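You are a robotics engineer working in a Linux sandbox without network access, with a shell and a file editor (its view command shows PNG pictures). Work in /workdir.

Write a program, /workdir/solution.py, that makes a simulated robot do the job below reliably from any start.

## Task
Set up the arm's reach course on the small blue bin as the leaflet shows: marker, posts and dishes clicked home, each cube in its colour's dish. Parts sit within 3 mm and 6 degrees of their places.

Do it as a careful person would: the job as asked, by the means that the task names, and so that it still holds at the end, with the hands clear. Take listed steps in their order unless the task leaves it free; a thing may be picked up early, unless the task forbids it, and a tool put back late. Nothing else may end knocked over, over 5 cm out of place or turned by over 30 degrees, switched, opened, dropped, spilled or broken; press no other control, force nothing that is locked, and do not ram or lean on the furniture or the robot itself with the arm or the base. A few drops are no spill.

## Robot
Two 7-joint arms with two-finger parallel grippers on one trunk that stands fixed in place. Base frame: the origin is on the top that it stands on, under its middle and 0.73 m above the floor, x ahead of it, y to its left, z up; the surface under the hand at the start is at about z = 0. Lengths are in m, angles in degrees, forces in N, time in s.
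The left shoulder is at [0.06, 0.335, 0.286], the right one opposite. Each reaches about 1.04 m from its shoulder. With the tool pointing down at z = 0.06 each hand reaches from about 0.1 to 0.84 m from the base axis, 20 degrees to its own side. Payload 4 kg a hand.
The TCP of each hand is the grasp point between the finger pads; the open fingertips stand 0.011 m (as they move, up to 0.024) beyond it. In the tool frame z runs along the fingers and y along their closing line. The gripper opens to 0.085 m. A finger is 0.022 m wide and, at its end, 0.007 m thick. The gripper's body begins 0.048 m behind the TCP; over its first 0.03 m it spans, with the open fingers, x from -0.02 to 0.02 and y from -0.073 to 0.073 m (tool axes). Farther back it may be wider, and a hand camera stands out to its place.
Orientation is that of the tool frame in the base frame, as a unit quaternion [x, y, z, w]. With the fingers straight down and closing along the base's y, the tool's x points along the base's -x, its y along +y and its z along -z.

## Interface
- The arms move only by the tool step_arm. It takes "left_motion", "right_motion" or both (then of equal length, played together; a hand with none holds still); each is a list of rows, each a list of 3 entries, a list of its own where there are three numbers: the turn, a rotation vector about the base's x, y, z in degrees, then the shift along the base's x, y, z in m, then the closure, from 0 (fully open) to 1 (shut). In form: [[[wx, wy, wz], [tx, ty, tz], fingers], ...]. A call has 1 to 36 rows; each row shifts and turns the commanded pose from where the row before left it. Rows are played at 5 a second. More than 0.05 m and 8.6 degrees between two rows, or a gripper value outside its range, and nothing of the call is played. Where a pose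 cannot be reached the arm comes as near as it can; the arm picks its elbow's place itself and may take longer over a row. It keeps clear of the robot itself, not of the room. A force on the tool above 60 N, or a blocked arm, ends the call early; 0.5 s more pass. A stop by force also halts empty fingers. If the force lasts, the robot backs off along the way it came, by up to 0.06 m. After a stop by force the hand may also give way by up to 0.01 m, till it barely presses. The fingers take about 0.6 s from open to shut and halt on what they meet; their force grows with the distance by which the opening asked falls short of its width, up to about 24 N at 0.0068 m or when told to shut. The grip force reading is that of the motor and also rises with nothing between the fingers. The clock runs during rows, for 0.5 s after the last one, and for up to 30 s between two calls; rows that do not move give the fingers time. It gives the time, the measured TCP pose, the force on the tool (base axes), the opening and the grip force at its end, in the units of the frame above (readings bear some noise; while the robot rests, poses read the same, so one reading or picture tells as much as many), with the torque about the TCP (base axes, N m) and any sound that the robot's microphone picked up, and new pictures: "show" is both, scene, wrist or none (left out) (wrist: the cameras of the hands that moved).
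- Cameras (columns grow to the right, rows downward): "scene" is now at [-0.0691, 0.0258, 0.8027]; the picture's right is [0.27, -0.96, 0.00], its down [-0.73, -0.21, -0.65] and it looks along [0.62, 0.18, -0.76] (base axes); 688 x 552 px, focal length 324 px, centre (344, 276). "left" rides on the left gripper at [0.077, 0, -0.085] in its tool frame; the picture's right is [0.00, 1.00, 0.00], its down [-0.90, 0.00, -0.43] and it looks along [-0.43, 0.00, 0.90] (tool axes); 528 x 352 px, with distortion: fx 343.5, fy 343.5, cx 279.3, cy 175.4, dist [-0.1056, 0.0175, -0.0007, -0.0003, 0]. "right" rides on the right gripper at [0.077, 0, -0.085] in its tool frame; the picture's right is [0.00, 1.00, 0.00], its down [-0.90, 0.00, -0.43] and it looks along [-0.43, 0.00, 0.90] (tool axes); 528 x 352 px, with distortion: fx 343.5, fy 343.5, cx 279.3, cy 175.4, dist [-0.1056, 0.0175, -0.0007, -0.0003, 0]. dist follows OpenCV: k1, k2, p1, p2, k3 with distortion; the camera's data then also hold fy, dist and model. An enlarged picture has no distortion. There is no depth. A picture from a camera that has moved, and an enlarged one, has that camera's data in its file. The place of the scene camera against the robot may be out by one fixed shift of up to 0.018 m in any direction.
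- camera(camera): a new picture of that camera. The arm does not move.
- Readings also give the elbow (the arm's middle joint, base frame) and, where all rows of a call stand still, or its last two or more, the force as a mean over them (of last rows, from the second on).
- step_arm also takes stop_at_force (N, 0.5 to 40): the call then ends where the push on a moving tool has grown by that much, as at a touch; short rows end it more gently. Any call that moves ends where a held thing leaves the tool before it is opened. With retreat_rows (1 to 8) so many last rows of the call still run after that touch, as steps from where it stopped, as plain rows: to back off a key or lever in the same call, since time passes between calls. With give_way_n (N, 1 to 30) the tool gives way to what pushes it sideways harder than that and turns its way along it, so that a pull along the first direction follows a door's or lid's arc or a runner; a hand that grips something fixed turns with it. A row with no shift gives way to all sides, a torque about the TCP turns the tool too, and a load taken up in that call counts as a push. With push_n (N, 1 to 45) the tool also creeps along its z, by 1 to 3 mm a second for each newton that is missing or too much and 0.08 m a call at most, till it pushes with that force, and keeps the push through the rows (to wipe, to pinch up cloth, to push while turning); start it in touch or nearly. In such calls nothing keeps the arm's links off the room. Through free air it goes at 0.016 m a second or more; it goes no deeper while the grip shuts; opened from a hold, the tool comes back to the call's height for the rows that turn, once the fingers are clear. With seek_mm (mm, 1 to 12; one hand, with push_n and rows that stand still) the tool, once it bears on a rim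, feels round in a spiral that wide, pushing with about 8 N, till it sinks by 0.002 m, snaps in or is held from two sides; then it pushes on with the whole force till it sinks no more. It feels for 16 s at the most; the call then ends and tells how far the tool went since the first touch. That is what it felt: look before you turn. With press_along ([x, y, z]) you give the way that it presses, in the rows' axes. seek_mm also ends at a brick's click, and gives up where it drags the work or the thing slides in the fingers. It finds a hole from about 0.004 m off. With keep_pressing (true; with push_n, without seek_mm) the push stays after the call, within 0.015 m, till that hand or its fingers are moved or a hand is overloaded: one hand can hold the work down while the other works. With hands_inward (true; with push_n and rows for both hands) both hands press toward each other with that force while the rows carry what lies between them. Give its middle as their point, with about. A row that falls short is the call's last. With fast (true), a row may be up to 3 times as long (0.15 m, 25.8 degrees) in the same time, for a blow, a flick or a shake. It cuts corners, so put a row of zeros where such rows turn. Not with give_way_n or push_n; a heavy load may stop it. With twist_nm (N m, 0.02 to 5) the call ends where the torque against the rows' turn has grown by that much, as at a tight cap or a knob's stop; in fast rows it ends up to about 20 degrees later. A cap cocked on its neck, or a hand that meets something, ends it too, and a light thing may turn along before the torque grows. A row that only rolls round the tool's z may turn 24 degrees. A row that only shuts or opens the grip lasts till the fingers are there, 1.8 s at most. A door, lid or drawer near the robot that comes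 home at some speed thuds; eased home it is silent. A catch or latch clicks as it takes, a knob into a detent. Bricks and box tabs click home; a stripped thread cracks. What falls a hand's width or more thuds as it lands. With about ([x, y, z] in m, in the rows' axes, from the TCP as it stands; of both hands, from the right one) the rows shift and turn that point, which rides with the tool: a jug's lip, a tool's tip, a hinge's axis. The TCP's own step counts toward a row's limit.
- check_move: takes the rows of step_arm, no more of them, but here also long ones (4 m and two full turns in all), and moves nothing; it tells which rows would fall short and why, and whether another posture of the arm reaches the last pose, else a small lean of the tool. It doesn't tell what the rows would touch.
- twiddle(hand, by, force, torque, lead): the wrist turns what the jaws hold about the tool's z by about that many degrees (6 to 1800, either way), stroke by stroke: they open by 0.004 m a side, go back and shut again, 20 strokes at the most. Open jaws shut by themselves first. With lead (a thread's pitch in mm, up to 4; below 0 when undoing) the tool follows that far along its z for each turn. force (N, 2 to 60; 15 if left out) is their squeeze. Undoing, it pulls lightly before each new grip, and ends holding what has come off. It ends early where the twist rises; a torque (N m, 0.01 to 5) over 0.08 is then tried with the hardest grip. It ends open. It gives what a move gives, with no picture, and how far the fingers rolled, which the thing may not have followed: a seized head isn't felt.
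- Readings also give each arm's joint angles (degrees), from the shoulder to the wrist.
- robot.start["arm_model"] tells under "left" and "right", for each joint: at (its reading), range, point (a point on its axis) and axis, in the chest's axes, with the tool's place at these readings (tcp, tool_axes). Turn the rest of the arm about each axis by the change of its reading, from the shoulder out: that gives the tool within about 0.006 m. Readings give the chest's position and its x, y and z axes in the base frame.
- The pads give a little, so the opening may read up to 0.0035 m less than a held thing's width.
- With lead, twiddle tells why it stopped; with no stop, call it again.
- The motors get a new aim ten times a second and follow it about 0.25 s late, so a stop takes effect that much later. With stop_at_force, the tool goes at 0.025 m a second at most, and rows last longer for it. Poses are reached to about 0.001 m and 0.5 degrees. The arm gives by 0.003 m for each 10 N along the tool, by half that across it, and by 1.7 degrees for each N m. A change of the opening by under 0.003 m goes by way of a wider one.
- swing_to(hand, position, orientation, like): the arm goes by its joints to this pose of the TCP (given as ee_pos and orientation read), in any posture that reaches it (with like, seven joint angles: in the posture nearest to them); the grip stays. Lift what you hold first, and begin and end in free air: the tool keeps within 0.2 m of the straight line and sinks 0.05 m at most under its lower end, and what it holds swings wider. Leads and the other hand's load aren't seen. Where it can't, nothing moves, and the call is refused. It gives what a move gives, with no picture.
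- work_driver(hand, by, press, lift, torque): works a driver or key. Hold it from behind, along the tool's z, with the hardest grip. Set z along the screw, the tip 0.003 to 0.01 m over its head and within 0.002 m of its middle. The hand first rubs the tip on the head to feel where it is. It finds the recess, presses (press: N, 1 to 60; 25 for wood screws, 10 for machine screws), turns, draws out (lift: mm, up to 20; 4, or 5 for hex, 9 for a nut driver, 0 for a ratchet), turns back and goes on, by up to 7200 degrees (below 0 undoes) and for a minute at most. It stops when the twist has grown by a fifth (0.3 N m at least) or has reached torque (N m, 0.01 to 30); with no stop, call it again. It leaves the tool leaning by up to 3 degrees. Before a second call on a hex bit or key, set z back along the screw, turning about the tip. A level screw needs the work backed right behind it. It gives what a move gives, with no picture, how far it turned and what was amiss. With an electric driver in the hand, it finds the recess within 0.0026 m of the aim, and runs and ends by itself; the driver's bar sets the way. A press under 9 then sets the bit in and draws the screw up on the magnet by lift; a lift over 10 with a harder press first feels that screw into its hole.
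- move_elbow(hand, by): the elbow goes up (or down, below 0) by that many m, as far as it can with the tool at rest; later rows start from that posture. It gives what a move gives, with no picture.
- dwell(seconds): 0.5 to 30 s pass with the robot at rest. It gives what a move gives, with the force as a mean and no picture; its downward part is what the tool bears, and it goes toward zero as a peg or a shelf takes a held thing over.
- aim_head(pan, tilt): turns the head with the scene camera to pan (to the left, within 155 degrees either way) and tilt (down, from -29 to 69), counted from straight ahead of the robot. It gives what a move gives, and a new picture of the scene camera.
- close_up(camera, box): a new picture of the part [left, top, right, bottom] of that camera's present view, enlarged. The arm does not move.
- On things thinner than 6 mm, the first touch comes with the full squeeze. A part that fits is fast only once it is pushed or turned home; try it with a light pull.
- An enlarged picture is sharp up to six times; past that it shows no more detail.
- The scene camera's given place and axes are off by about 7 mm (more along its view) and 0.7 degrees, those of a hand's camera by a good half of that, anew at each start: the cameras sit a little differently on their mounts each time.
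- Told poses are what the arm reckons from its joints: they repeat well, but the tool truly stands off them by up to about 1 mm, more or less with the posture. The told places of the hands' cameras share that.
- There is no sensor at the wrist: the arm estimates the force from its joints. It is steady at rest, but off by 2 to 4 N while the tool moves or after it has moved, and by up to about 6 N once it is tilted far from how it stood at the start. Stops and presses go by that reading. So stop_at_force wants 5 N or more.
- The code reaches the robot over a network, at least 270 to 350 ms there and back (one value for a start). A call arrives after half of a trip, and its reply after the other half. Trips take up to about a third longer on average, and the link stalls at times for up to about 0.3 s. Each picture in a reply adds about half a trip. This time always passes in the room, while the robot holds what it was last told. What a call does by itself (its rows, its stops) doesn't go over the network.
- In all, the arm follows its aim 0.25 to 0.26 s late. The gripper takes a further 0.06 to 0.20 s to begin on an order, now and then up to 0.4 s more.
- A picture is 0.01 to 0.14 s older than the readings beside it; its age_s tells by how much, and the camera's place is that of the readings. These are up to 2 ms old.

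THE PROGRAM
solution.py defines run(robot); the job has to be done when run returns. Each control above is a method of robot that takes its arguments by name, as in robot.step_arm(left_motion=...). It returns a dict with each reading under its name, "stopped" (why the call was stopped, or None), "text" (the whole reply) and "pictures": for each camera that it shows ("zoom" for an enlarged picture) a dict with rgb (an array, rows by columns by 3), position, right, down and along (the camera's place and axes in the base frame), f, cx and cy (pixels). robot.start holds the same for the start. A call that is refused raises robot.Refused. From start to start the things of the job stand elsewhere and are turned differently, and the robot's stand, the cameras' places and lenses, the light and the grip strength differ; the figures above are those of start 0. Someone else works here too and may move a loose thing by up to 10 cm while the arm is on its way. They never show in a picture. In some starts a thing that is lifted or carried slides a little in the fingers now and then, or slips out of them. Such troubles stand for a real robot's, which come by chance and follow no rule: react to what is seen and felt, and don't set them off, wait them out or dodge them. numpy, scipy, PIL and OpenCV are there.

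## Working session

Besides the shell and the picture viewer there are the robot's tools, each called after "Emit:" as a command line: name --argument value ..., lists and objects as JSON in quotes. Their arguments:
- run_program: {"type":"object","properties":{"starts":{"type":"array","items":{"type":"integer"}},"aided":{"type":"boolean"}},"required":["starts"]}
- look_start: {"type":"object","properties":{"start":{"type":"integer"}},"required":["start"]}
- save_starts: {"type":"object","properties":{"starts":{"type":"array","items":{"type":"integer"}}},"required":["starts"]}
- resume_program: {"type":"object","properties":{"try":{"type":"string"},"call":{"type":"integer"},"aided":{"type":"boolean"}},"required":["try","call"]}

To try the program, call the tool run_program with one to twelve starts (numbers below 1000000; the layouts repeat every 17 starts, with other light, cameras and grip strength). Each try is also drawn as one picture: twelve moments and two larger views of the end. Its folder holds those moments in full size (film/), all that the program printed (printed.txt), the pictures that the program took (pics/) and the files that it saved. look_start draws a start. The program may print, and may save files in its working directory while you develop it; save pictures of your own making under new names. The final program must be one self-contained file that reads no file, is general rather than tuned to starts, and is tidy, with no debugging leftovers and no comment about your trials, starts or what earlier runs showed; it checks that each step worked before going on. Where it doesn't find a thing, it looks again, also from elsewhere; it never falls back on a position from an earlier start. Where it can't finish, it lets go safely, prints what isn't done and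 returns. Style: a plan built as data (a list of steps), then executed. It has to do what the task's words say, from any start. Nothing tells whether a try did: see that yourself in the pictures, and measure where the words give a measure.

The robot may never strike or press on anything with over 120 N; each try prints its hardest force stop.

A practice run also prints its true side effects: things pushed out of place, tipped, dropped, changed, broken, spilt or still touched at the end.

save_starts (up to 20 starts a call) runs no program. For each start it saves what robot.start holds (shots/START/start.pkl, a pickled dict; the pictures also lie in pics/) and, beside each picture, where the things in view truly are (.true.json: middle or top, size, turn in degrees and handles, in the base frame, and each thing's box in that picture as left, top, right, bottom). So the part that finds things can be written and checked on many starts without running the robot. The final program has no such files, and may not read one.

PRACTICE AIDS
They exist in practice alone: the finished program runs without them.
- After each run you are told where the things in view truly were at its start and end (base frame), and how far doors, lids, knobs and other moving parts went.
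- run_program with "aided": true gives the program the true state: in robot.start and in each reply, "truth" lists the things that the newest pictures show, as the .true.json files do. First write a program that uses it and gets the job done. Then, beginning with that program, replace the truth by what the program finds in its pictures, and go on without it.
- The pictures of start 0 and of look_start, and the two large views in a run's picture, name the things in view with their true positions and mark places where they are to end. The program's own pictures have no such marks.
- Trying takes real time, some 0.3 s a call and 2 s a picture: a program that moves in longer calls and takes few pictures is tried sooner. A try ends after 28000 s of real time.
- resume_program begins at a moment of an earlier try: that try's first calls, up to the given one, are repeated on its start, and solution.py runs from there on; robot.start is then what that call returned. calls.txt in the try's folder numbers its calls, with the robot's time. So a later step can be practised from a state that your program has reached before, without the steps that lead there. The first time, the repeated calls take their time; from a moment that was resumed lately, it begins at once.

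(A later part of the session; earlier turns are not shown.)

```bash
cd /workdir && cat src/30_plan.py src/40_move.py
```

```text
# ---------------------------------------------------------------- planning

class Arm:
    """One arm's kinematics, from the model that the robot tells, and the mount of its camera."""

    def __init__(self, start, side):
        model = start["arm_model"][side]
        axes, origin = np.array(start["chest axes"]).T, np.array(start["chest position"])
        self.side = side
        self.mount = np.zeros(7)
        self.calibrated = False
        self.casts = []
        self.told = np.radians(model["at"])
        self.limits = np.radians(model["range"]).T
        self.points = np.array(model["point"]) @ axes.T + origin
        self.axes = unit(np.array(model["axis"]) @ axes.T)
        self.tool = make_pose(Rotation.from_matrix(axes @ np.array(model["tool_axes"]).T).as_matrix(),
                              axes @ model["tcp"] + origin)
        tool, points, axes = (values[0] for values in self.forward(np.zeros((1, 7))))
        self.signs = np.sign(axes[:, 1] + axes[:, 2])
        self.stretched = tool[:3, :3]
        self.shoulder = np.append(points[0, :2], points[1, 2])
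        self.upper, self.fore, self.hand = np.diff([*points[1::2, 2], tool[2, 3]])
        outward = np.sign(self.shoulder[1])
        self.parking = make_pose(turn("z", np.radians(-120 * outward)) @ TOOL_DOWN, (0.24, 0.62 * outward, 0.40))

    def forward(self, joints):
        """Tool poses, points on the joints and the joints' axes for rows of joint angles."""
        rotation, shift = np.tile(np.eye(3), (len(joints), 1, 1)), np.zeros((len(joints), 3))
        points, axes = [], []
        for point, axis, angle in zip(self.points, self.axes, (joints - self.told).T):
            points.append(rotation @ point + shift)
            axes.append(rotation @ axis)
            rotation = rotation @ Rotation.from_rotvec(angle[:, None] * axis).as_matrix()
            shift = points[-1] - rotation @ point
        return make_pose(rotation, shift) @ self.tool, np.stack(points, 1), np.stack(axes, 1)

    def inverse(self, tools):
        """Joint angles with the elbow up for rows of tool poses, and the room (radians) left to the limits."""
        aims = tools[:, :3, 3].copy()
        for _ in range(3):
            reach = aims - self.hand * tools[:, :3, 2] - self.shoulder
            bend = np.arccos(np.clip(((reach ** 2).sum(1) - self.upper ** 2 - self.fore ** 2)
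                                     / (2 * self.upper * self.fore), -1, 1))
            pan = np.arctan2(reach[:, 1], reach[:, 0])
            lift = (np.arctan2(np.hypot(reach[:, 0], reach[:, 1]), reach[:, 2])
                    - np.arctan2(self.fore * np.sin(bend), self.upper + self.fore * np.cos(bend)))
            wrist = (turn("z", pan) @ turn("y", lift + bend)).swapaxes(1, 2) @ tools[:, :3, :3] @ self.stretched.T
            pitch = np.arccos(np.clip(wrist[:, 2, 2], -1, 1))
            joints = self.signs * np.stack([pan, lift, 0 * pan, bend, np.arctan2(wrist[:, 1, 2], wrist[:, 0, 2]),
                                            pitch, np.arctan2(wrist[:, 2, 1], -wrist[:, 2, 0])], 1)
            misses = tools[:, :3, 3] - self.forward(joints)[0][:, :3, 3]
            aims += misses
        room = np.minimum(joints - self.limits[0], self.limits[1] - joints).min(1)
        room = np.minimum.reduce([room, pitch - np.radians(12), bend - np.radians(12)])
        return joints, np.where(np.linalg.norm(misses, axis=1) < 0.008, room, -1)

    def balls(self, joints, hand, tools=None):
        """Centres (a set for each row of joints) and radii of the hand's balls, then of the arm's."""
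        found, points, _ = self.forward(joints)
        shoulder, elbow, wrist = (points[:, None, k] for k in (1, 3, 5))
        shares = np.linspace(0.4, 1, 5)[:, None], np.linspace(0.15, 1, 7)[:, None]
        centres = [to_world(found if tools is None else tools, hand[:, :3]),
                   shoulder + shares[0] * (elbow - shoulder), elbow + shares[1] * (wrist - elbow)]
        return np.concatenate(centres, 1), np.concatenate([hand[:, 3], [0.05] * 4, [0.07], [0.05] * 6, [0.06]])


def finger_reach(opening):
    """How far the fingertips stand beyond the TCP."""
    return np.sqrt(0.057 ** 2 - (opening / 2 - 0.0051) ** 2) - 0.032


def both_sides(balls):
    balls = np.array(balls, float)
    return np.concatenate([balls, balls[balls[:, 1] > 0] * (1, -1, 1, 1)])


def finger_balls(opening):
    """Balls (x, y, z, radius in the tool frame) that cover the fingers."""
    half, tip = opening / 2, finger_reach(opening)
    pads = [(x, half + 0.0035, tip - back, 0.0037) for x in (-0.0075, 0, 0.0075) for back in (0.0035, 0.015, 0.028)]
    return both_sides(pads + [(0, half + 0.008, tip - back, 0.007) for back in (0.014, 0.027)])


def body_balls(opening):
    """Balls that cover the rest of the hand and its cameras."""
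    half, tip = opening / 2, finger_reach(opening)
    links = [(x, half + 0.008, tip - 0.044, 0.011) for x in (-0.006, 0.006)]
    links += list(np.linspace((0, half + 0.024, tip - 0.05, 0.012), (0, 0.060, -0.08, 0.014), 4))
    palm = [(0, 0.015, -0.068, 0.021), (0, 0.025, -0.09, 0.022), (-0.042, 0, -0.095, 0.019), (-0.042, 0, -0.112, 0.019)]
    stem = [(0, 0, z, 0.043) for z in np.linspace(-0.125, -0.265, 5)]
    cameras = [(0.081, 0, -0.098, 0.024), (0.055, 0, -0.112, 0.012), (0.062, 0, -0.155, 0.023), (0.062, 0.03, -0.155, 0.023)]
    return both_sides(links + palm + stem + cameras)


def hand_hulls(opening):
    """Sets of corners (tool frame) around the pads, knuckles and links, which the hand's camera can't see past."""
    half, tip = opening / 2, finger_reach(opening)
    pad = [(half + out, tip - back) for out in (0, 0.008) for back in (0.0005, 0.038)]
    knuckle = [(half + out, tip - back) for out, back in ((0.007, 0.012), (0.016, 0.019), (0.021, 0.04), (0.002, 0.038),
                                                          (0.001, 0.06), (0.02, 0.06))]
    link = [(half + 0.010, tip - 0.042), (half + 0.028, tip - 0.042), (0.075, -0.075), (half + 0.005, tip - 0.07)]
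    return [np.array([(x, side * y, z) for x in (-FINGER_HALF, FINGER_HALF) for y, z in corners])
            for corners in (pad, knuckle, link) for side in (-1, 1)]


def load_balls(part, grip):
    """Small balls on a held part; grip is its pose in the tool frame."""
    points = to_world(grip, part.shape.edges(np.array([1.0, 0, 0]))[0][::3])
    return np.concatenate([points, np.full(points.shape[:-1] + (1,), 0.002)], -1)


def clearance(obstacles, centres, radii, fingers=0):
    """The least gap beyond the margins for each set of balls, and the same but for fingers near a floor."""
    least = roomy = np.full(centres.shape[:-2], np.inf)
    for item in obstacles:
        gaps = item.shape.distance(to_local(item.pose, centres)) - radii - item.margin
        least = np.minimum(least, gaps.min(-1))
        roomy = np.minimum(roomy, gaps[..., fingers * item.floor:].min(-1))
    return least, roomy


def find_route(arm, obstacles, hand, start, goal, barred):
    """Postures that lead clear of everything from start to goal, or None. Barred lists (from, to) pairs."""
    ends = np.array([start, goal])
    tools = arm.forward(ends)[0]
    slack = clearance(obstacles, *arm.balls(ends, hand))[0] - 0.002

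    def clear(first, second):
        joints = np.linspace(first, second, int(3 + np.abs(second - first).sum() / 0.03))
        away = cdist(arm.forward(joints)[0][:, :3, 3], tools[:, :3, 3])
        wanted = np.minimum((slack + 0.2 * away).min(1), 0.02)
        return ((clearance(obstacles, *arm.balls(joints, hand))[0] >= wanted).all()
                and not any(np.abs(np.array(pair) - [first, second]).max() < 0.05 for pair in barred))

    random = np.random.default_rng(len(barred))
    raised, room = arm.inverse(np.concatenate([shifted(tools, UP * height) for height in (0.04, 0.08, 0.15, 0.25)]))
    between = np.linspace(start, goal, 7)
    lifted = [between - np.eye(7)[1] * angle for angle in (0.15, 0.3, 0.5)]
    scattered = np.repeat(lifted[1], 12, 0) + random.normal(0, 0.3, (84, 7))
    nodes = np.clip(np.concatenate([raised[room > 0.05], *lifted, scattered]), *(arm.limits + [[0.05], [-0.05]]))
    nodes = np.concatenate([ends, nodes[clearance(obstacles, *arm.balls(nodes, hand))[0] > 0]])
    places = arm.forward(nodes)[0][:, :3, 3]
    lengths = 0.3 + cdist(nodes, nodes, "chebyshev") + 0.15 * cdist(nodes, nodes, "cityblock") + 3 * cdist(places, places)
    checked = {}
    while len(checked) < 600:
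        before = dijkstra(lengths, indices=0, return_predecessors=True)[1]
        if before[1] < 0:
            break
        route = [1]
        while route[0] != 0:
            route.insert(0, before[route[0]])
        for leg in zip(route, route[1:]):
            checked[leg] = checked.get(leg) or clear(*nodes[list(leg)])
            if not checked[leg]:
                lengths[leg] = np.inf
                break
        else:
            return nodes[route]
    return None


def approach(tools):
    """The way out from tool poses: straight up by LIFT, then back along the fingers to the hover pose."""
    up = LIFT * np.array([0, 0.5, 1, 1, 1, 1])[:, None]
    back = BACK / 3 * np.array([0, 0, 0, 1, 2, 3])[:, None]
    tools = tools[..., None, :, :]
    return shifted(tools, up * UP - back * tools[..., :3, 2])


def serving_costs(arm, world, part, tools, grips, spare, leeway=0.0):
    """How awkward it is to take or leave the part at each tool pose; infinite where it can't be done."""
    ways = approach(tools)
    count = ways.shape[1]
    joints, room = arm.inverse(ways.reshape(-1, 4, 4))
    joints, room = joints.reshape(-1, count, 7), room.reshape(-1, count).min(1)
    usable = (room > 0.06 - 25 * leeway) & (np.ptp(joints, axis=1).max(1) < 0.9) & (tilt_of(tools) > 170 - STEEPEST)
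    costs = np.full(len(tools), np.inf)
    if usable.any():
        ways, grips, obstacles = ways[usable], grips[usable], world.obstacles(without=part)
        fingers = np.concatenate([finger_balls(part.width), finger_balls(part.width + spare)])
        hand = np.concatenate([fingers, body_balls(part.width + spare)])
        balls = arm.balls(joints[usable].reshape(-1, 7), hand, ways.reshape(-1, 4, 4))
        least, roomy = (gaps.reshape(-1, count).min(1) for gaps in clearance(obstacles, *balls, len(fingers)))
        load = to_world(ways[:, 2:] @ grips[:, None], load_balls(part, np.eye(4))[:, :3])
        carried = clearance(obstacles, load, 0.001)[0].min(1)
        middles = to_world(ways[:, 0] @ grips, part.shape.middle[None])[:, 0]
        blind = sum(hidden(obstacles, middles, to_world(ways[:, k], CAMERA_PLACE[None])[:, 0]) for k in (2, -1))
        costs[usable] = np.where((least > -leeway) & (carried > -leeway),
                                 2.5 * ramp(roomy, 0.018, 0) ** 2 + ramp(carried, 0.008, 0) + 2.0 * blind
                                 + ramp(room[usable], 0.35, 0.06), np.inf)
    return costs, joints[:, -1]


def spun(part, pose):
    """The poses that look the same as this one and keep the y axis, along which the fingers close, level."""
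    poses = pose @ make_pose(turn("z", part.shape.spins))
    return poses[np.abs(poses[:, 2, 1]) < 0.3]


# Pick and place are tool poses; grip is the part's pose in the tool frame.
Move = namedtuple("Move", "cost arm pick grip spare place")


def pick_options(arm, world, part, pose, joints, style):
    """For each lean of the tool against the part, the best way to take it in a style."""
    shape, reach, opening = part.shape, finger_reach(part.width), part.width + style.spare
    leans = np.radians(np.arange(-180, 180, 10))
    rotations = turn("z", np.radians(style.twist)) @ TOOL_DOWN @ turn("y", leans) @ turn("x", np.radians(style.roll))
    lowest = {"dish": 0.005, "cube": 0.011}.get(part.kind, max(PEG + 0.004, shape.height - 0.046))
    heights = np.where(np.cos(leans) > 0.2, lowest + 0.010 * np.cos(leans) + FINGER_HALF * np.abs(np.sin(leans)),
                       shape.middle[2])
    bases = spun(part, pose)
    tools = bases[:, None] @ make_pose(rotations, heights[:, None] * UP - (reach - 0.010) * rotations[:, :, 2])
    corners = [(x, side * opening / 2, reach) for x in (-FINGER_HALF, FINGER_HALF) for side in (-1, 1)]
    short = world.floor(to_world(pose, shape.middle)) + 0.002 - to_world(tools, corners)[..., 2].min(-1)
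    tools = shifted(tools, np.maximum(short, style.higher)[..., None] * UP)
    grips = np.linalg.inv(tools) @ bases[:, None]

    axis = to_world(grips, np.linspace(shape.low, shape.high, 40)[:, None] * UP)
    padded = (np.abs(axis[..., 0]) < FINGER_HALF) & (axis[..., 2] < reach) & (axis[..., 2] > reach - 0.037)
    contact = padded.mean(-1) * (shape.high - shape.low) / min(shape.high - shape.low, 0.016)
    hand = np.concatenate([finger_balls(opening) + (0, 0, 0, 0.005), body_balls(opening)])
    free = (shape.distance(to_world(np.linalg.inv(grips), hand[:, :3])) - hand[:, 3]).min(-1)
    costs = (2 * ramp(contact, 1, 0.5) + 8 * np.abs(bases[:, None, 2, 1]) + 1.2 * (leans - 0.1) ** 2
             + 0.8 * np.radians(180 - tilt_of(tools)) ** 2 + 200 * style.higher + 0.06 * np.hypot(style.twist, style.roll))
    tried = (contact > 0.5) & (free > -0.003) & (tilt_of(tools) > 179 - STEEPEST)
    costs[~tried] = np.inf
    if tried.any():
        serving, postures = serving_costs(arm, world, part, tools[tried], grips[tried], style.spare)
        costs[tried] += serving + 0.25 * np.abs(postures - joints).max(1) + 0.1 * np.abs(postures[:, 6])
    return [Move(costs[best, k], arm, tools[best, k], grips[best, k], style.spare, None)
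            for k, best in enumerate(costs.argmin(0)) if costs[best, k] < np.inf]


def place_options(move, world, part, goals):
    """The move, completed for each of the goals that it can serve. The cheapest come first."""
    tools = goals @ np.linalg.inv(move.grip)
    costs, postures = serving_costs(move.arm, world, part, tools, np.broadcast_to(move.grip, tools.shape), LET_GO)
    costs += 0.2 * np.abs(postures - move.arm.inverse(move.pick[None])[0]).max(1)
    return [move._replace(cost=move.cost + costs[k], place=tools[k]) for k in np.argsort(costs) if costs[k] < np.inf]


def direct_move(picks, world, part):
    """The cheapest of the picks that can take the part straight to its place, or None."""
    best = None
    for pick in picks:
        if best is not None and pick.cost > best.cost:
            break
        for move in place_options(pick, world, part, spun(part, world.landing(part)))[:1]:
            best = move if best is None or move.cost < best.cost else best
    return best


def side_moves(picks, world, part):
    """Moves that set the part down on a free spot of the table, as upright as possible. A dish on edge falls on its hub."""
    cells = table_cells(world)
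    cells = cells[Delaunay(np.array(world.table_spots)[:, :2]).find_simplex(cells[:, :2]) >= 0]
    room = gap([item for item in world.obstacles(without=part) if item is not TABLE], cells + 0.015 * UP)
    costs = 3 * ramp(room, 0.10, 0.04) + 4 * np.linalg.norm(cells - part.middle, axis=1)
    spots = []
    for k in np.argsort(costs):
        if room[k] > 0.04 and len(spots) < 4 and all(np.linalg.norm(cells[k] - other) > 0.07 for other in spots):
            spots.append(cells[k])
    tilts = np.radians({"cube": [0], "dish": [0, 40, -40, 70, -70]}.get(part.kind, [0, 90, -90]))
    rotations = [turn("z", yaw) @ turn("y", tilt) for yaw in np.radians(np.arange(0, 360, 30)) for tilt in tilts]
    goals = np.reshape([resting_pose(part.shape, rotation, cell) for cell in spots for rotation in rotations], (-1, 4, 4))
    moves = [move for pick in picks[:12] if spots for move in place_options(pick, world, part, goals)[:4]]
    return sorted(moves, key=lambda move: move.cost + tilt_of(move.place @ move.grip) / 30)


def can_carry(move, world, part):
    """Whether there is a route for the held part from the pick to the place."""
    hand = np.concatenate([finger_balls(part.width), body_balls(part.width), load_balls(part, move.grip)])
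    ends = move.arm.inverse(approach(np.array([move.pick, move.place]))[:, -1])[0]
    return find_route(move.arm, world.obstacles(without=part) + [LOW_AIR], hand, *ends, []) is not None


def table_cells(world):
    """Points 3 cm apart on what is level around the plate."""
    x, y = np.mgrid[-0.6:0.6:0.03, -0.6:0.6:0.03].reshape(2, -1)
    cells = to_world(world.plate, np.column_stack([x, y, 0 * x])[np.hypot(x, y) < 0.6])
    cells[:, 2] = world.floor(cells)
    return cells


def best_view(arm, world, hand, joints, target, distance, points, weights, earlier, facing):
    """The tool pose whose camera looks at target and sees the most weight of the points from the front, or None.

    It keeps to small moves, or, with earlier views given, to turns unlike theirs.
    """
    sides = [(0, 0)] + list(itertools.product(np.radians(np.arange(0, 360, 45)), np.radians([18, 36])))
    rolls = turn("z", np.radians(np.arange(0, 360, 30)))
    obstacles, covers = world.obstacles(), world.fixtures()
    best, best_worth = None, 0
    for bearing, lean in sides:
        rotations = turn("z", bearing) @ turn("y", lean) @ TOOL_DOWN @ rolls @ turn("x", np.radians(-7))
        eye = target + distance * turn("z", bearing) @ turn("y", lean) @ UP
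        tools = make_pose(rotations, eye) @ np.linalg.inv(make_pose(CAMERA_AXES, CAMERA_PLACE))
        postures, room = arm.inverse(tools)
        usable = (room > 0.1) & (clearance(obstacles, *arm.balls(postures, hand, tools))[0] > 0.015)
        if not usable.any():
            continue
        x, y, depth = np.moveaxis((points - eye) @ rotations, -1, 0)
        shown = (np.abs(x) < 0.68 * depth) & (np.abs(y) < 0.45 * depth) & ((y < 0.17 * depth) | (np.abs(x) < 0.28 * depth))
        seen = (shown & (depth < 0.6) & ~hidden(covers, points, eye)) @ weights / weights.sum()
        worth = seen * (unit(eye - target) @ facing) * (1 - 0.06 * np.abs(postures - joints).max(1))
        if len(earlier):
            alike = np.einsum("nij,mij->nm", tools[:, :3, :3], np.array(earlier)[:, :3, :3]).max(1)
            worth = seen * (0.2 + np.arccos(np.clip((alike - 1) / 2, 0, 1)))
        if (worth * usable).max() > best_worth:
            best, best_worth = tools[(worth * usable).argmax()], (worth * usable).max()
    return best

# ---------------------------------------------------------------- moving

class Hands:
    """Works one arm at a time while the other is parked, and knows what the fingers hold."""

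    def __init__(self, robot, world):
        self.robot, self.world = robot, world
        self.state = robot.start
        self.arms = [Arm(robot.start, side) for side in ("left", "right")]
        world.arm_bases = [Obstacle(Round((0, 0.34, 0.05)), make_pose(place=(*arm.shoulder[:2], 0)), 0.008, False)
                           for arm in self.arms]
        self.closure = 0.0
        self.held = None
        self.grip = None

    def call(self, control, **arguments):
        reply = getattr(self.robot, control)(**arguments)
        self.state = {**self.state, "heard": None, "stopped": None, **reply}
        part, heard = self.held, str(self.state["heard"])
        if part is not None and ("snap" in heard or "pop" in heard):
            part.seated = heard.rfind("snap") > heard.rfind("pop")
        if part is not None and self.opening < part.width - 0.0085:
            self.held = None
            part.lose(self.tool @ self.grip)
            raise Setback(f"the {part.name} slipped out of the fingers")
        return reply

    def joints(self, arm=None):
        return np.radians(self.state[f"{(arm or self.arm).side}_joint angles"])

    @property
    def tool(self):
        rotation = Rotation.from_quat(self.state[f"{self.arm.side}_orientation"])
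        return make_pose(rotation.as_matrix(), self.state[f"{self.arm.side}_ee_pos"] - self.sag)

    @property
    def sag(self):
        """How much higher the tool's place reads than it is."""
        return self.arm.mount[6] * UP

    @property
    def opening(self):
        return min(self.state[f"{self.arm.side}_grip_width"], FULL_OPENING)

    def balls(self):
        """The balls of the hand and of what it holds."""
        load = [] if self.held is None else [load_balls(self.held, self.grip)]
        return np.concatenate([finger_balls(self.opening), body_balls(self.opening), *load])

    def mind(self, arm, parked=False):
        """Makes the arm other than this one an obstacle: as it stands, or as it would when parked."""
        other, = (each for each in self.arms if each is not arm)
        joints = other.inverse(other.parking[None])[0] if parked else self.joints(other)[None]
        centres, radii = other.balls(joints, body_balls(FULL_OPENING)[::2])
        self.world.idle_arm = Obstacle(Balls(centres[0], radii), np.eye(4), 0.02, False)

    def select(self, arm):
        self.mind(arm)
        self.arm = arm
        self.closure = 1 - self.opening / FULL_OPENING

    def park(self):
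        if np.linalg.norm(self.tool[:3, 3] - self.arm.parking[:3, 3]) > 0.02:
            self.travel(self.arm.parking)

    def step(self, rows, **options):
        return self.call("step_arm", **{f"{self.arm.side}_motion": rows}, **options)

    def still(self, count=1):
        return [[[0, 0, 0], [0, 0, 0], self.closure]] * count

    def set_opening(self, opening):
        self.closure = float(np.clip(1 - opening / FULL_OPENING, 0, 1))
        self.step(self.still())

    def glide(self, *targets, touch=None, pace=0.015):
        """Goes in straight lines through the targets. With touch (N) it tells whether that force stopped it."""
        rows, start = [], self.tool
        for target in targets:
            spin = Rotation.from_matrix(target[:3, :3] @ start[:3, :3].T).as_rotvec(degrees=True)
            shift = target[:3, 3] - start[:3, 3]
            count = int(max(np.linalg.norm(shift) / pace, np.linalg.norm(spin) / 4)) + 1
            rows += [[(spin / count).tolist(), (shift / count).tolist(), self.closure]] * count
            start = target
        self.step(rows[:36], **({"stop_at_force": touch} if touch else {}))
        return bool(self.state["stopped"])

    def reach(self, *targets, touch=None):
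        """Like glide, where nothing should be in the way."""
        self.glide(*targets, touch=touch)
        if np.linalg.norm(self.tool[:3, 3] - targets[-1][:3, 3]) > 0.005:
            raise Setback("the hand was stopped on its way")

    def push(self, place, force, depth=None):
        """Goes slowly down to a place and beyond it till the force is reached."""
        target = shifted(place, -(depth or 0.009 + 0.0006 * force) * UP)
        if not self.glide(target, touch=force, pace=0.002 if force > FEEL else 0.001):
            self.step([[[0, 0, 0], (self.tool - target)[:3, 3].tolist(), self.closure]])

    def withdraw(self):
        """Goes up and back to the hover pose."""
        self.glide(*approach(self.tool)[[2, -1]])

    def travel(self, target):
        if not self.find_way(target):
            raise Setback("the arm found no way")

    def find_way(self, target):
        """Swings to a pose in free air, around what is in the way. Tells whether there was a way."""
        goal, barred = self.arm.inverse(target[None])[0][0], []
        while len(barred) < 6:
            route = find_route(self.arm, self.world.obstacles(without=self.held) + [LOW_AIR], self.balls(),
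                               self.joints(), goal, barred)
            if route is None:
                break
            try:
                for leg in zip(route, route[1:]):
                    for joints in np.linspace(*leg, int(np.abs(leg[1] - leg[0]).max() / 1.8) + 2)[1:]:
                        self.swing(target if np.allclose(joints, goal) else self.arm.forward(joints[None])[0][0], joints)
                return True
            except self.robot.Refused:
                barred.append(leg)
        return False

    def swing(self, pose, joints):
        self.call("swing_to", hand=self.arm.side, position=(pose[:3, 3] + self.sag).tolist(),
                  orientation=Rotation.from_matrix(pose[:3, :3]).as_quat().tolist(), like=np.degrees(joints).tolist())
        if np.linalg.norm(self.tool[:3, 3] - pose[:3, 3]) > 0.02:
            raise Setback("the arm was stopped on its way")

    def look(self):
        picture = self.call("camera", camera=self.arm.side)["pictures"][self.arm.side]
        self.arm.casts.append(grey_balance(picture["rgb"]))
        view = View(picture, self.arm.mount, np.median(self.arm.casts, 0))
        for corners in hand_hulls(self.opening):
            view.cover(to_world(self.tool, corners))
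        return view

    def look_at(self, target, distance, points, weights=None, earlier=(), facing=UP):
        """Goes to a good view of the points around target and takes it; None where there is none."""
        weights = np.ones(len(points)) if weights is None else weights
        pose = best_view(self.arm, self.world, self.balls(), self.joints(), target, distance, points, weights,
                         earlier, facing)
        return self.look() if pose is not None and self.find_way(pose) else None
```

```bash
cd /workdir && cat src/50_job.py
```

```text
# ---------------------------------------------------------------- the job

class Job:
    """Carries out the steps of the plan."""

    def __init__(self, robot):
        self.world = World(build_kit())
        self.hands = Hands(robot, self.world)
        self.last_pick = None

    # Getting to know the table

    def find_bin(self):
        """Finds the plate with the head camera, parking the arms where they are in the way."""
        hands = self.hands
        aims = [None] + [(pan, tilt) for tilt in (50, 66) for pan in (15, 55, -25, -65)]
        for parked, tries in ((hands.arms[1], aims[:1]), (hands.arms[0], aims)):
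            hands.select(parked)
            hands.park()
            for aim in tries:
                reply = hands.call("aim_head", pan=aim[0], tilt=aim[1]) if aim else hands.call("camera", camera="scene")
                self.world.plate = self.plate_in_scene(View(reply["pictures"]["scene"]))
                if self.world.plate is not None:
                    hands.select(hands.arms[0])
                    return
        raise Setback("the peg plate was not found")

    def plate_in_scene(self, view):
        blue = blur(np.float32(likeness(view.hsv, BLUE)), 0.08 * view.focal)
        for pixel in peaks(blue, 0.15 * view.focal, 0.08, 4):
            near = view.on_level(pixel, PLATE_TOP)
            half = np.minimum(np.array([0.30, 0.24]) * view.scale(near), view.size / 2)
            middle = np.clip(pixel, half, view.size - half)
            if np.hypot(*near[:2]) < 1.2:
                box = [int(edge) for edge in (*middle - half, *middle + half)]
                zoom = self.hands.call("close_up", camera="scene", box=box)["pictures"]["zoom"]
                plate = find_plate(View(zoom, cast=view.cast), near)
                if plate is not None:
                    return plate
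        return None

    def find_leaflet(self):
        """Finds the leaflet's stand, the one tall thing near the bin. Till then the hand stays above its height."""
        world = self.world
        self.use(min(self.hands.arms, key=lambda arm: np.linalg.norm(arm.shoulder - world.plate[:3, 3])), False)
        spread = np.array([[x, y, 0] for x in (-0.2, -0.1, 0, 0.1, 0.2) for y in (-0.08, 0, 0.08)])
        best_pose, best_score = None, 1.2
        for tried, bearing in enumerate(np.radians([0, 25, -25, 90, -90, 180])):
            if best_score > 2 or (best_pose is not None and tried >= 3):
                break
            frame = world.plate @ make_pose(turn("z", bearing)) @ make_pose(place=(0, 0.38, -0.02))
            view = self.hands.look_at(frame[:3, 3], 0.48, to_world(frame, spread), facing=unit(UP - frame[:3, 1]))
            pose, score = (None, 0) if view is None else find_leaflet(view)
            if score > best_score:
                best_pose, best_score = pose, score
        world.leaflet, world.stay_high = best_pose, False

    def use(self, arm, calibrated=True):
        """Changes to an arm. Its camera is measured against the plate's holes before its first work."""
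        if arm is not self.hands.arm:
            self.hands.park()
            self.hands.select(arm)
        if calibrated and not arm.calibrated:
            self.calibrate()

    def calibrate(self):
        sightings, tools = [], []
        for distance in (0.36, 0.27, 0.22, 0.30, 0.24, 0.28, 0.33):
            view = self.view_plate(distance, tools)
            tools.append(self.hands.tool)
            holes, pixels = match_holes(view, self.world.plate)
            if len(holes) >= 6:
                sightings.append((view, holes, pixels))
            if len(sightings) >= 4:
                plate, mount, misfit = adjust(sightings, self.world.plate, with_mount=True)
                if misfit < 0.6:
                    self.hands.arm.mount, self.hands.arm.calibrated = mount, True
                    self.world.move_plate(plate)
                    return
                sightings.pop(0)
        raise Setback("the hand camera could not be measured against the plate")

    def view_plate(self, distance, earlier=()):
        """Takes a view of the whole plate and finds the plate in it anew."""
        plate = self.world.plate
        points = to_world(plate, np.concatenate([HOLES, [[x, STRIPE_ROW, 0] for x in (-0.05, 0, 0.05)]]) + 0.003 * UP)
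        view = self.hands.look_at(plate[:3, 3], distance, points, earlier=earlier)
        if view is None:
            raise Setback("the hand camera cannot be brought over the plate")
        found = find_plate(view, plate[:3, 3]) if distance > 0.3 else None
        if found is not None:
            self.world.move_plate(found)
        return view

    def check_plate(self, view):
        """Brings the plate's pose up to date from the holes in a view. The fewer they are, the less it may change."""
        holes, pixels = match_holes(view, self.world.plate)
        if len(holes) < 2:
            return False
        plate, _, misfit = adjust([(view, holes, pixels)], self.world.plate)
        change = np.linalg.norm(to_world(plate, holes) - to_world(self.world.plate, holes), axis=1).mean()
        if misfit > 1 or change > 0.002 * len(holes):
            return False
        self.world.move_plate(plate)
        return True

    def find_parts(self):
        world = self.world
        self.use(self.hands.arm)
        self.search([world.holder, *world.parts.values()], world.plate[:3, 3], 0.38, 10)
        corners = [(x * 0.08, y * 0.14, 0) for x in (-1, 1) for y in (-1, 1)]
        world.table_spots += [*to_world(world.plate, corners), *(arm.shoulder for arm in self.hands.arms)]

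    def search(self, wanted, centre, spread, views):
        """Looks around a centre, each time where most is still unseen, till the wanted parts are found."""
        world, hands = self.world, self.hands
        cells = table_cells(world) + 0.012 * UP
        weights = np.exp(-(np.linalg.norm((cells - centre)[:, :2], axis=1) / spread) ** 2)
        weights *= gap(world.fixtures(), cells) > 0.005
        if len(wanted) > 1:
            weights *= cells[:, 2] < LID_FLOOR
        neighbours = ramp(cdist(cells, cells), 0.17, 0.08)
        for _ in range(3 * views):
            if views == 0 or all(part.score > SURE for part in wanted):
                break
            best = (neighbours @ weights).argmax()
            near = np.linalg.norm(cells - cells[best], axis=1) < 0.3
            view = hands.look_at(cells[best], 0.38, cells[near], weights[near])
            weights *= 1 - 0.5 * neighbours[best]
            if view is not None:
                views -= 1
                self.notice(view)
                shown = (view.shows(view.project(cells), 15) & (np.linalg.norm(cells - view.eye, axis=1) < 0.6)
                         & ~hidden(world.fixtures(), cells, view.eye))
                weights[shown] *= 0.04

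    def notice(self, view, target=None):
        """Brings the loose parts up to date with a view. Where two claim one spot, the better fit has it."""
        world = self.world
        loose = [part for part in (world.holder, *world.parts.values()) if not part.home]
        for part in loose:
            if part.score > 0 and np.linalg.norm(part.middle - view.eye) < 0.55:
                self.track(view, part, 0.55 if part is target else 0.85)
            if part.score < (0.9 if target is None else SURE) and not part.seated:
                seen = spot(view, world, part, world.fixtures(without=part))
                if seen.score > max(part.score + 0.03, FOUND):
                    part.pose, part.score = seen.pose, seen.score
        placed = sorted((part for part in world.parts.values() if part.pose is not None),
                        key=lambda part: part.score + part.seated)
        for worse, better in itertools.combinations(placed, 2):
            if worse.pose is not None and not worse.seated and (worse.overlaps(better) or better.overlaps(worse)):
                worse.pose, worse.score = None, 0.0
        world.table_spots += [part.middle for part in placed if part.score > SURE]

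    def track(self, view, part, plain):
        """Measures a known part anew. It counts as gone if it isn't there though that share of it is in plain view."""
        obstacles = self.world.things(without=part)
        share = visible_share(view, part, part.pose, obstacles)
        if share < plain - 0.15:
            return
        seen = seated_fit(view, self.world, part, obstacles) if part.seated else follow(view, part, obstacles)
        if seen.score > FOLLOWED:
            part.pose, part.score = seen.pose, max(part.score, seen.score * seen.alone, FOLLOWED)
        elif share > plain:
            part.lose(part.pose, still_in_the_way=part.score > SURE)

    def locate(self, part):
        """Looks for a part whose pose isn't known: first where it was last, then farther around."""
        if part.score == 0 and part.last_place is not None:
            self.search([part], part.last_place, 0.15, 3)
        for arm in sorted(self.hands.arms, key=lambda arm: arm is not self.hands.arm):
            if part.score == 0:
                self.use(arm)
                self.search([part], self.world.plate[:3, 3], 0.45, 10)
        if part.score == 0:
            part.ruled_out.clear()
            raise Setback(f"the {part.name} was not found")

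    # Putting a part in its place

    def install(self, part):
        """Puts a part in its place. If it ends off the middle of its tolerance, it is gripped again and set right."""
        if part.home:
            return
        if part.base is not None and not part.base.home:
            raise Setback(f"the {part.base.name} is not in its place")
        for allowed in (0.6 * TOLERANCE, 0.8 * TOLERANCE, TOLERANCE):
            self.take(part)
            self.seat(part)
            if self.check(part, self.hands.look(), allowed):
                return
        raise Setback(f"the {part.name} is not home")

    def take(self, part):
        """Gets the part into a grip that fits its place, setting it down on the way where that is needed."""
        for _ in range(4):
            move = self.fetch(part)
            if move.place is None:
                return
            self.set_down(part, move.place)
        raise Setback(f"the {part.name} could not be taken so that it fits")

    def choose_move(self, part):
        """The best way to take the part. It has a place only where the part first has to be set down elsewhere."""
        world = self.world
        move = direct_move(self.picks(part, part.pose, SQUARE_STYLES), world, part)
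        if move is not None:
            return move._replace(place=None)
        styles = [style for style in SQUARE_STYLES + SKEW_STYLES if part.kind == "cube" or style.twist == 0]
        moves = side_moves(self.picks(part, part.pose, styles), world, part)
        moves = [move for move in moves[:30] if can_carry(move, world, part)]
        for move in moves[:12]:
            if direct_move(self.picks(part, move.place @ move.grip, SQUARE_STYLES[:1]), world, part) is not None:
                return move
        if not moves:
            if part.score < SURE:
                part.ruled_out.append(part.middle)
            for other in [other for other in world.parts.values() if other.pose is not None and not other.seated]:
                if other is part or other.score < 0.85:
                    other.lose(other.pose)
            raise Setback(f"the {part.name} cannot be reached")
        return moves[0]

    def picks(self, part, pose, styles):
        """The ways to take a part with either arm; changing arms counts against a way."""
        picks = []
        for arm in self.hands.arms:
            extra = 0 if arm is self.hands.arm else 1.5 if arm.calibrated else 2.5
            self.hands.mind(arm, parked=arm is not self.hands.arm)
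            picks += [pick._replace(cost=pick.cost + extra) for style in styles
                      for pick in pick_options(arm, self.world, part, pose, self.hands.joints(arm), style)]
        self.hands.mind(self.hands.arm)
        return sorted(picks, key=lambda pick: pick.cost)

    def fetch(self, part):
        """Grips the part, looking at it on the way since it may have been moved."""
        hands, world = self.hands, self.world
        for _ in range(5):
            self.locate(part)
            move = self.choose_move(part)
            self.use(move.arm)
            hands.set_opening(part.width + move.spare)
            hands.travel(approach(move.pick)[-1])
            move = self.aim(part, move, 0.015)
            if move is None:
                continue
            hands.reach(approach(move.pick)[2], touch=8)
            move = self.aim(part, move, 0.006)
            if move is None:
                hands.glide(shifted(hands.tool, -BACK * hands.tool[:3, 2]))
                continue
            hands.reach(move.pick, touch=8)
            hands.set_opening(0)
            if not -0.005 < hands.opening - part.width < (0.004 if move.place is None else 0.014):
                part.lose(part.pose, still_in_the_way=True)
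                raise Setback(f"the fingers missed the {part.name}")
            hands.held, hands.grip = part, np.linalg.inv(hands.tool) @ move.pick @ move.grip
            hands.grip[1, 3] = move.grip[1, 3]
            self.last_pick = hands.tool
            if move.place is None:
                self.note_grip(part)
            return move
        raise Setback(f"the {part.name} was not where it had been seen")

    def aim(self, part, move, limit):
        """Looks at the part and corrects the move; None if the part is off by more than limit or hemmed in."""
        before = part.pose
        self.notice(self.hands.look(), part)
        if part.score == 0:
            part.ruled_out.append(to_world(before, part.shape.middle))
            return None
        change = part.pose @ np.linalg.inv(before)
        pick = change @ move.pick
        if np.linalg.norm(pick[:3, 3] - move.pick[:3, 3]) > limit or np.trace(change[:3, :3]) < 2.9:
            return None
        cost = serving_costs(move.arm, self.world, part, pick[None], move.grip[None], move.spare, 0.0015)[0][0]
        return move._replace(pick=pick) if cost < np.inf else None

    def note_grip(self, part):
        """Measures where the part sits in the fingers before it is lifted, and makes sure of its colour."""
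        hands = self.hands
        seen = held_fit(hands.look(), part, hands.tool @ hands.grip, (0.003, 0.002, 0, 0, 0, 0))
        if seen.tint < 0.3:
            hands.held = None
            part.ruled_out.append(part.middle)
            part.lose(part.pose)
            raise Setback(f"what the fingers took is not the {part.name}")
        if seen.score > 0.5:
            hands.grip = np.linalg.inv(hands.tool) @ seen.pose

    def note_settling(self, part, view):
        """A dish, held at two points of its rim, may settle sideways once it is lifted."""
        hands = self.hands
        pose = hands.tool @ hands.grip
        seen = held_fit(view, part, pose, (0.004, 0.001, 0.004, 0, 6, 0))
        shift = (seen.pose - pose)[:3, 3] * (1, 1, 0)
        if seen.score > 0.8 and np.linalg.norm(shift) > 0.0012:
            hands.grip = np.linalg.inv(hands.tool) @ shifted(pose, shift)

    def slide(self, part):
        """How far the part has slid down in the fingers since they took it."""
        hands = self.hands
        pose = hands.tool @ hands.grip
        seen = held_fit(hands.look(), part, pose, (0, 0.001, 0.004, 0, 10 * (part.kind == "dish"), 0))
        if tilt_of(np.linalg.inv(pose) @ seen.pose) > 8 or seen.score < 0.2:
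            raise Setback(f"the {part.name} has turned in the fingers")
        return np.clip((pose - seen.pose)[2, 3], 0, 0.01) * (seen.score > FOUND)

    def set_down(self, part, place):
        """Carries the held part to a pose on the table and leaves it there."""
        hands = self.hands
        hands.withdraw()
        hands.travel(approach(place)[-1])
        if not hands.glide(approach(place)[2], shifted(place, 0.008 * UP), touch=6):
            hands.push(place, FEEL, depth=0.002)
        hands.grip = np.linalg.inv(hands.tool) @ place @ hands.grip
        self.release(part)

    def release(self, part):
        hands = self.hands
        part.pose, part.score, hands.held = hands.tool @ hands.grip, FOLLOWED, None
        hands.set_opening(max(part.width, hands.opening) + LET_GO)
        hands.withdraw()

    def seat(self, part):
        """Takes the held part to its place, puts it in, moves it to the middle of its play and lets go."""
        hands = self.hands
        if not part.seated:
            hands.withdraw()
            self.put_in(part, self.line_up(part))
        place = self.tool_for(part, self.world.goal(part), hands.tool)
        if np.hypot(*(place - hands.tool)[:2, 3]) > 0.001 or np.abs(place - hands.tool)[:3, :3].max() > 0.03:
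            hands.glide(shifted(place, (hands.tool - place)[2, 3] * UP), touch=8, pace=0.002)
            hands.push(hands.tool, FEEL if part.kind == "cube" else CLICK)
        self.release(part)

    def tool_for(self, part, pose, like):
        """The tool pose nearest to like that has the held part at a pose."""
        tools = spun(part, pose) @ np.linalg.inv(self.hands.grip)
        best = tools[np.einsum("nij,ij->n", tools[:, :3, :3], like[:3, :3]).argmax()]
        if isinstance(part.shape, Round):
            spin = yaw_of(like[:3, :3] @ best[:3, :3].T)
            best = pose @ make_pose(turn("z", spin)) @ np.linalg.inv(pose) @ best
        return best

    def line_up(self, part):
        """Brings the held part just over its place. Gives the tool's pose for the part at home."""
        hands, world = self.hands, self.world
        for _ in range(3):
            held = Move(0, hands.arm, hands.tool, hands.grip, LET_GO, None)
            moves = place_options(held, world, part, spun(part, world.landing(part)))
            if not moves:
                break
            hands.travel(approach(moves[0].place)[-1])
            view = hands.look()
            if not self.check_plate(view):
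                self.check_plate(self.view_plate(0.36))
                continue
            if part.base is not None:
                self.measure(part.base, view, Obstacle(part.shape, hands.tool @ hands.grip, 0, False), least=0.8)
            place = self.realign(part, moves[0].place)
            if place is None:
                continue
            hands.reach(approach(place)[2], shifted(place, (part.entry + 0.010) * UP), touch=8)
            view = hands.look()
            self.check_plate(view)
            if part.kind == "dish":
                self.note_settling(part, view)
            place = self.realign(part, place)
            if place is not None:
                return place
            hands.withdraw()
        raise Setback(f"the {part.name} cannot be lined up with its place")

    def realign(self, part, place):
        """Corrects the place by what is now known of the course; None if it is out of reach from here."""
        hands, world = self.hands, self.world
        if hands.opening < part.width - 0.004:
            raise Setback(f"the {part.name} has slid to its thin end")
        corrected = self.tool_for(part, world.landing(part), place)
        cost = serving_costs(hands.arm, world, part, corrected[None], hands.grip[None], LET_GO, 0.0015)[0][0]
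        return corrected if cost < np.inf and np.hypot(*(corrected - place)[:2, 3]) < 0.02 else None

    def put_in(self, part, place):
        """Lowers the part into its seat and clicks it home. While it meets the rim, it is lifted and tried anew."""
        hands = self.hands
        sideways = np.array([np.cross(place[:3, 1], UP), place[:3, 1]]) * (1, 1, 0)
        rim, entered = part.entry, part.entry - 0.003
        for nudge in NUDGES:
            aim = shifted(place, nudge @ sideways)
            over = shifted(aim, (rim + 0.004) * UP)
            hands.glide(shifted(hands.tool, max((over - hands.tool)[2, 3], 0) * UP), over, touch=12)
            hands.push(aim, CLICK if part.pegged else FEEL)
            height = (hands.tool - aim)[2, 3]
            rim = max(rim, height)
            if not part.seated and (height < entered or height - self.slide(part) < entered):
                self.press_home(part, aim)
            if part.seated:
                hands.grip = np.linalg.inv(shifted(aim, (hands.tool - aim)[2, 3] * UP)) @ place @ hands.grip
                return
        raise Setback(f"the {part.name} does not go into its seat")

    def press_home(self, part, place):
        """Presses a part that has entered its seat till it is heard to click. A cube just lies there."""
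        hands = self.hands
        part.seated = part.kind == "cube"
        for force in (CLICK, STIFF):
            if not part.seated:
                hands.push(place, force)
        if not part.seated and part.pegged and (hands.tool - place)[2, 3] < 0:
            self.grip_higher(part)
            hands.push(place, STIFF)
            if not part.seated:
                raise Setback(f"the {part.name} does not click")

    def grip_higher(self, part):
        """Takes a new grip on a part that stands in its hole, since the fingertips have met the plate."""
        hands = self.hands
        hands.set_opening(part.width + LET_GO)
        hands.glide(shifted(hands.tool, 0.006 * UP))
        hands.set_opening(0)

    def measure(self, part, view, *covers, least=FOUND):
        """Measures a part at its place; tells whether the view shows it there."""
        obstacles = self.world.things(without=part) + list(covers)
        if visible_share(view, part, self.world.landing(part), obstacles) < 0.4:
            return False
        seen = seated_fit(view, self.world, part, obstacles)
        if seen.score < least:
            return False
        part.pose, part.score = seen.pose, seen.score
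        return True

    def sits(self, part, view, allowed=TOLERANCE):
        return (part.seated and self.measure(part, view, least=SURE if part.kind == "cube" else FOUND)
                and (np.array(self.world.offset(part)) < (allowed, TURN_TOLERANCE)).all())

    def check(self, part, view=None, allowed=TOLERANCE):
        """Looks whether the part sits in its place: in the view given, and if need be from other sides."""
        hands, tools = self.hands, []
        part.score = 0.0
        while len(tools) < (3 if part.score == 0 else 2):
            if view is None:
                middle = to_world(self.world.goal(part), part.shape.middle)
                view = hands.look_at(middle, 0.22, (middle + 0.02 * UP)[None], earlier=tools)
            tools.append(hands.tool)
            if view is not None:
                self.check_plate(view)
                if self.sits(part, view, allowed):
                    part.home = True
                    return True
            view = None
        part.home = False
        if part.score == 0:
            part.lose(part.pose, still_in_the_way=True)
        elif part.kind == "cube" and tilt_of(part.pose) > TURN_TOLERANCE / 2:
            part.seated = False
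        return False

    def recover(self):
        """After a setback: sets down what is held, opens the fingers and gets clear."""
        hands, part = self.hands, self.hands.held
        if part is not None and part.seated:
            self.release(part)
        elif part is not None:
            hands.withdraw()
            part.pose = hands.tool @ hands.grip
            moves = side_moves([Move(0, hands.arm, hands.tool, hands.grip, LET_GO, None)], self.world, part)
            self.set_down(part, moves[0].place if moves else self.last_pick)
        elif hands.tool[2, 3] < 0.25:
            hands.set_opening(hands.opening + LET_GO)
            hands.withdraw()

    # Finishing

    def inspect(self):
        """Looks over the course. A part that isn't seen in its place gets a closer look, and so does its base."""
        world = self.world
        placed = [part for part in world.parts.values() if part.home]
        view = self.view_plate(0.31)
        self.check_plate(view)
        for part in placed:
            if not any(other.base is part for other in placed) and not self.sits(part, view):
                while part is not None and not self.check(part) and not part.seated:
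                    part = part.base

    def park(self):
        self.hands.park()


Step = namedtuple("Step", "title action arguments tries essential")


def build_plan(parts):
    plan = [Step("find the bin", Job.find_bin, (), 2, True),
            Step("find the leaflet's stand", Job.find_leaflet, (), 2, True),
            Step("find the parts", Job.find_parts, (), 2, True)]
    building = [Step(f"put in the {part.name}", Job.install, (part,), 5, False) for part in parts.values()]
    mending = [step._replace(tries=2) for step in building]
    return (plan + building + [Step("inspect the course", Job.inspect, (), 2, False)] + mending
            + [Step("take the hand away", Job.park, (), 2, False)])


def execute(job, step):
    """Carries out a step, recovering after each setback. Tells whether it worked."""
    for _ in range(step.tries):
        try:
            step.action(job, *step.arguments)
            return True
        except (Setback, job.hands.robot.Refused) as trouble:
            print(f"{step.title}: {trouble}")
        try:
            job.recover()
        except (Setback, job.hands.robot.Refused) as trouble:
            print(f"getting clear: {trouble}")
    return False


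def run(robot):
    job = Job(robot)
    for step in build_plan(job.world.parts):
        if not execute(job, step) and step.essential:
            break
    missing = [part.name for part in job.world.parts.values() if not part.home]
    print("Not done: " + ", ".join(missing) if missing else "The course is set up.")
```

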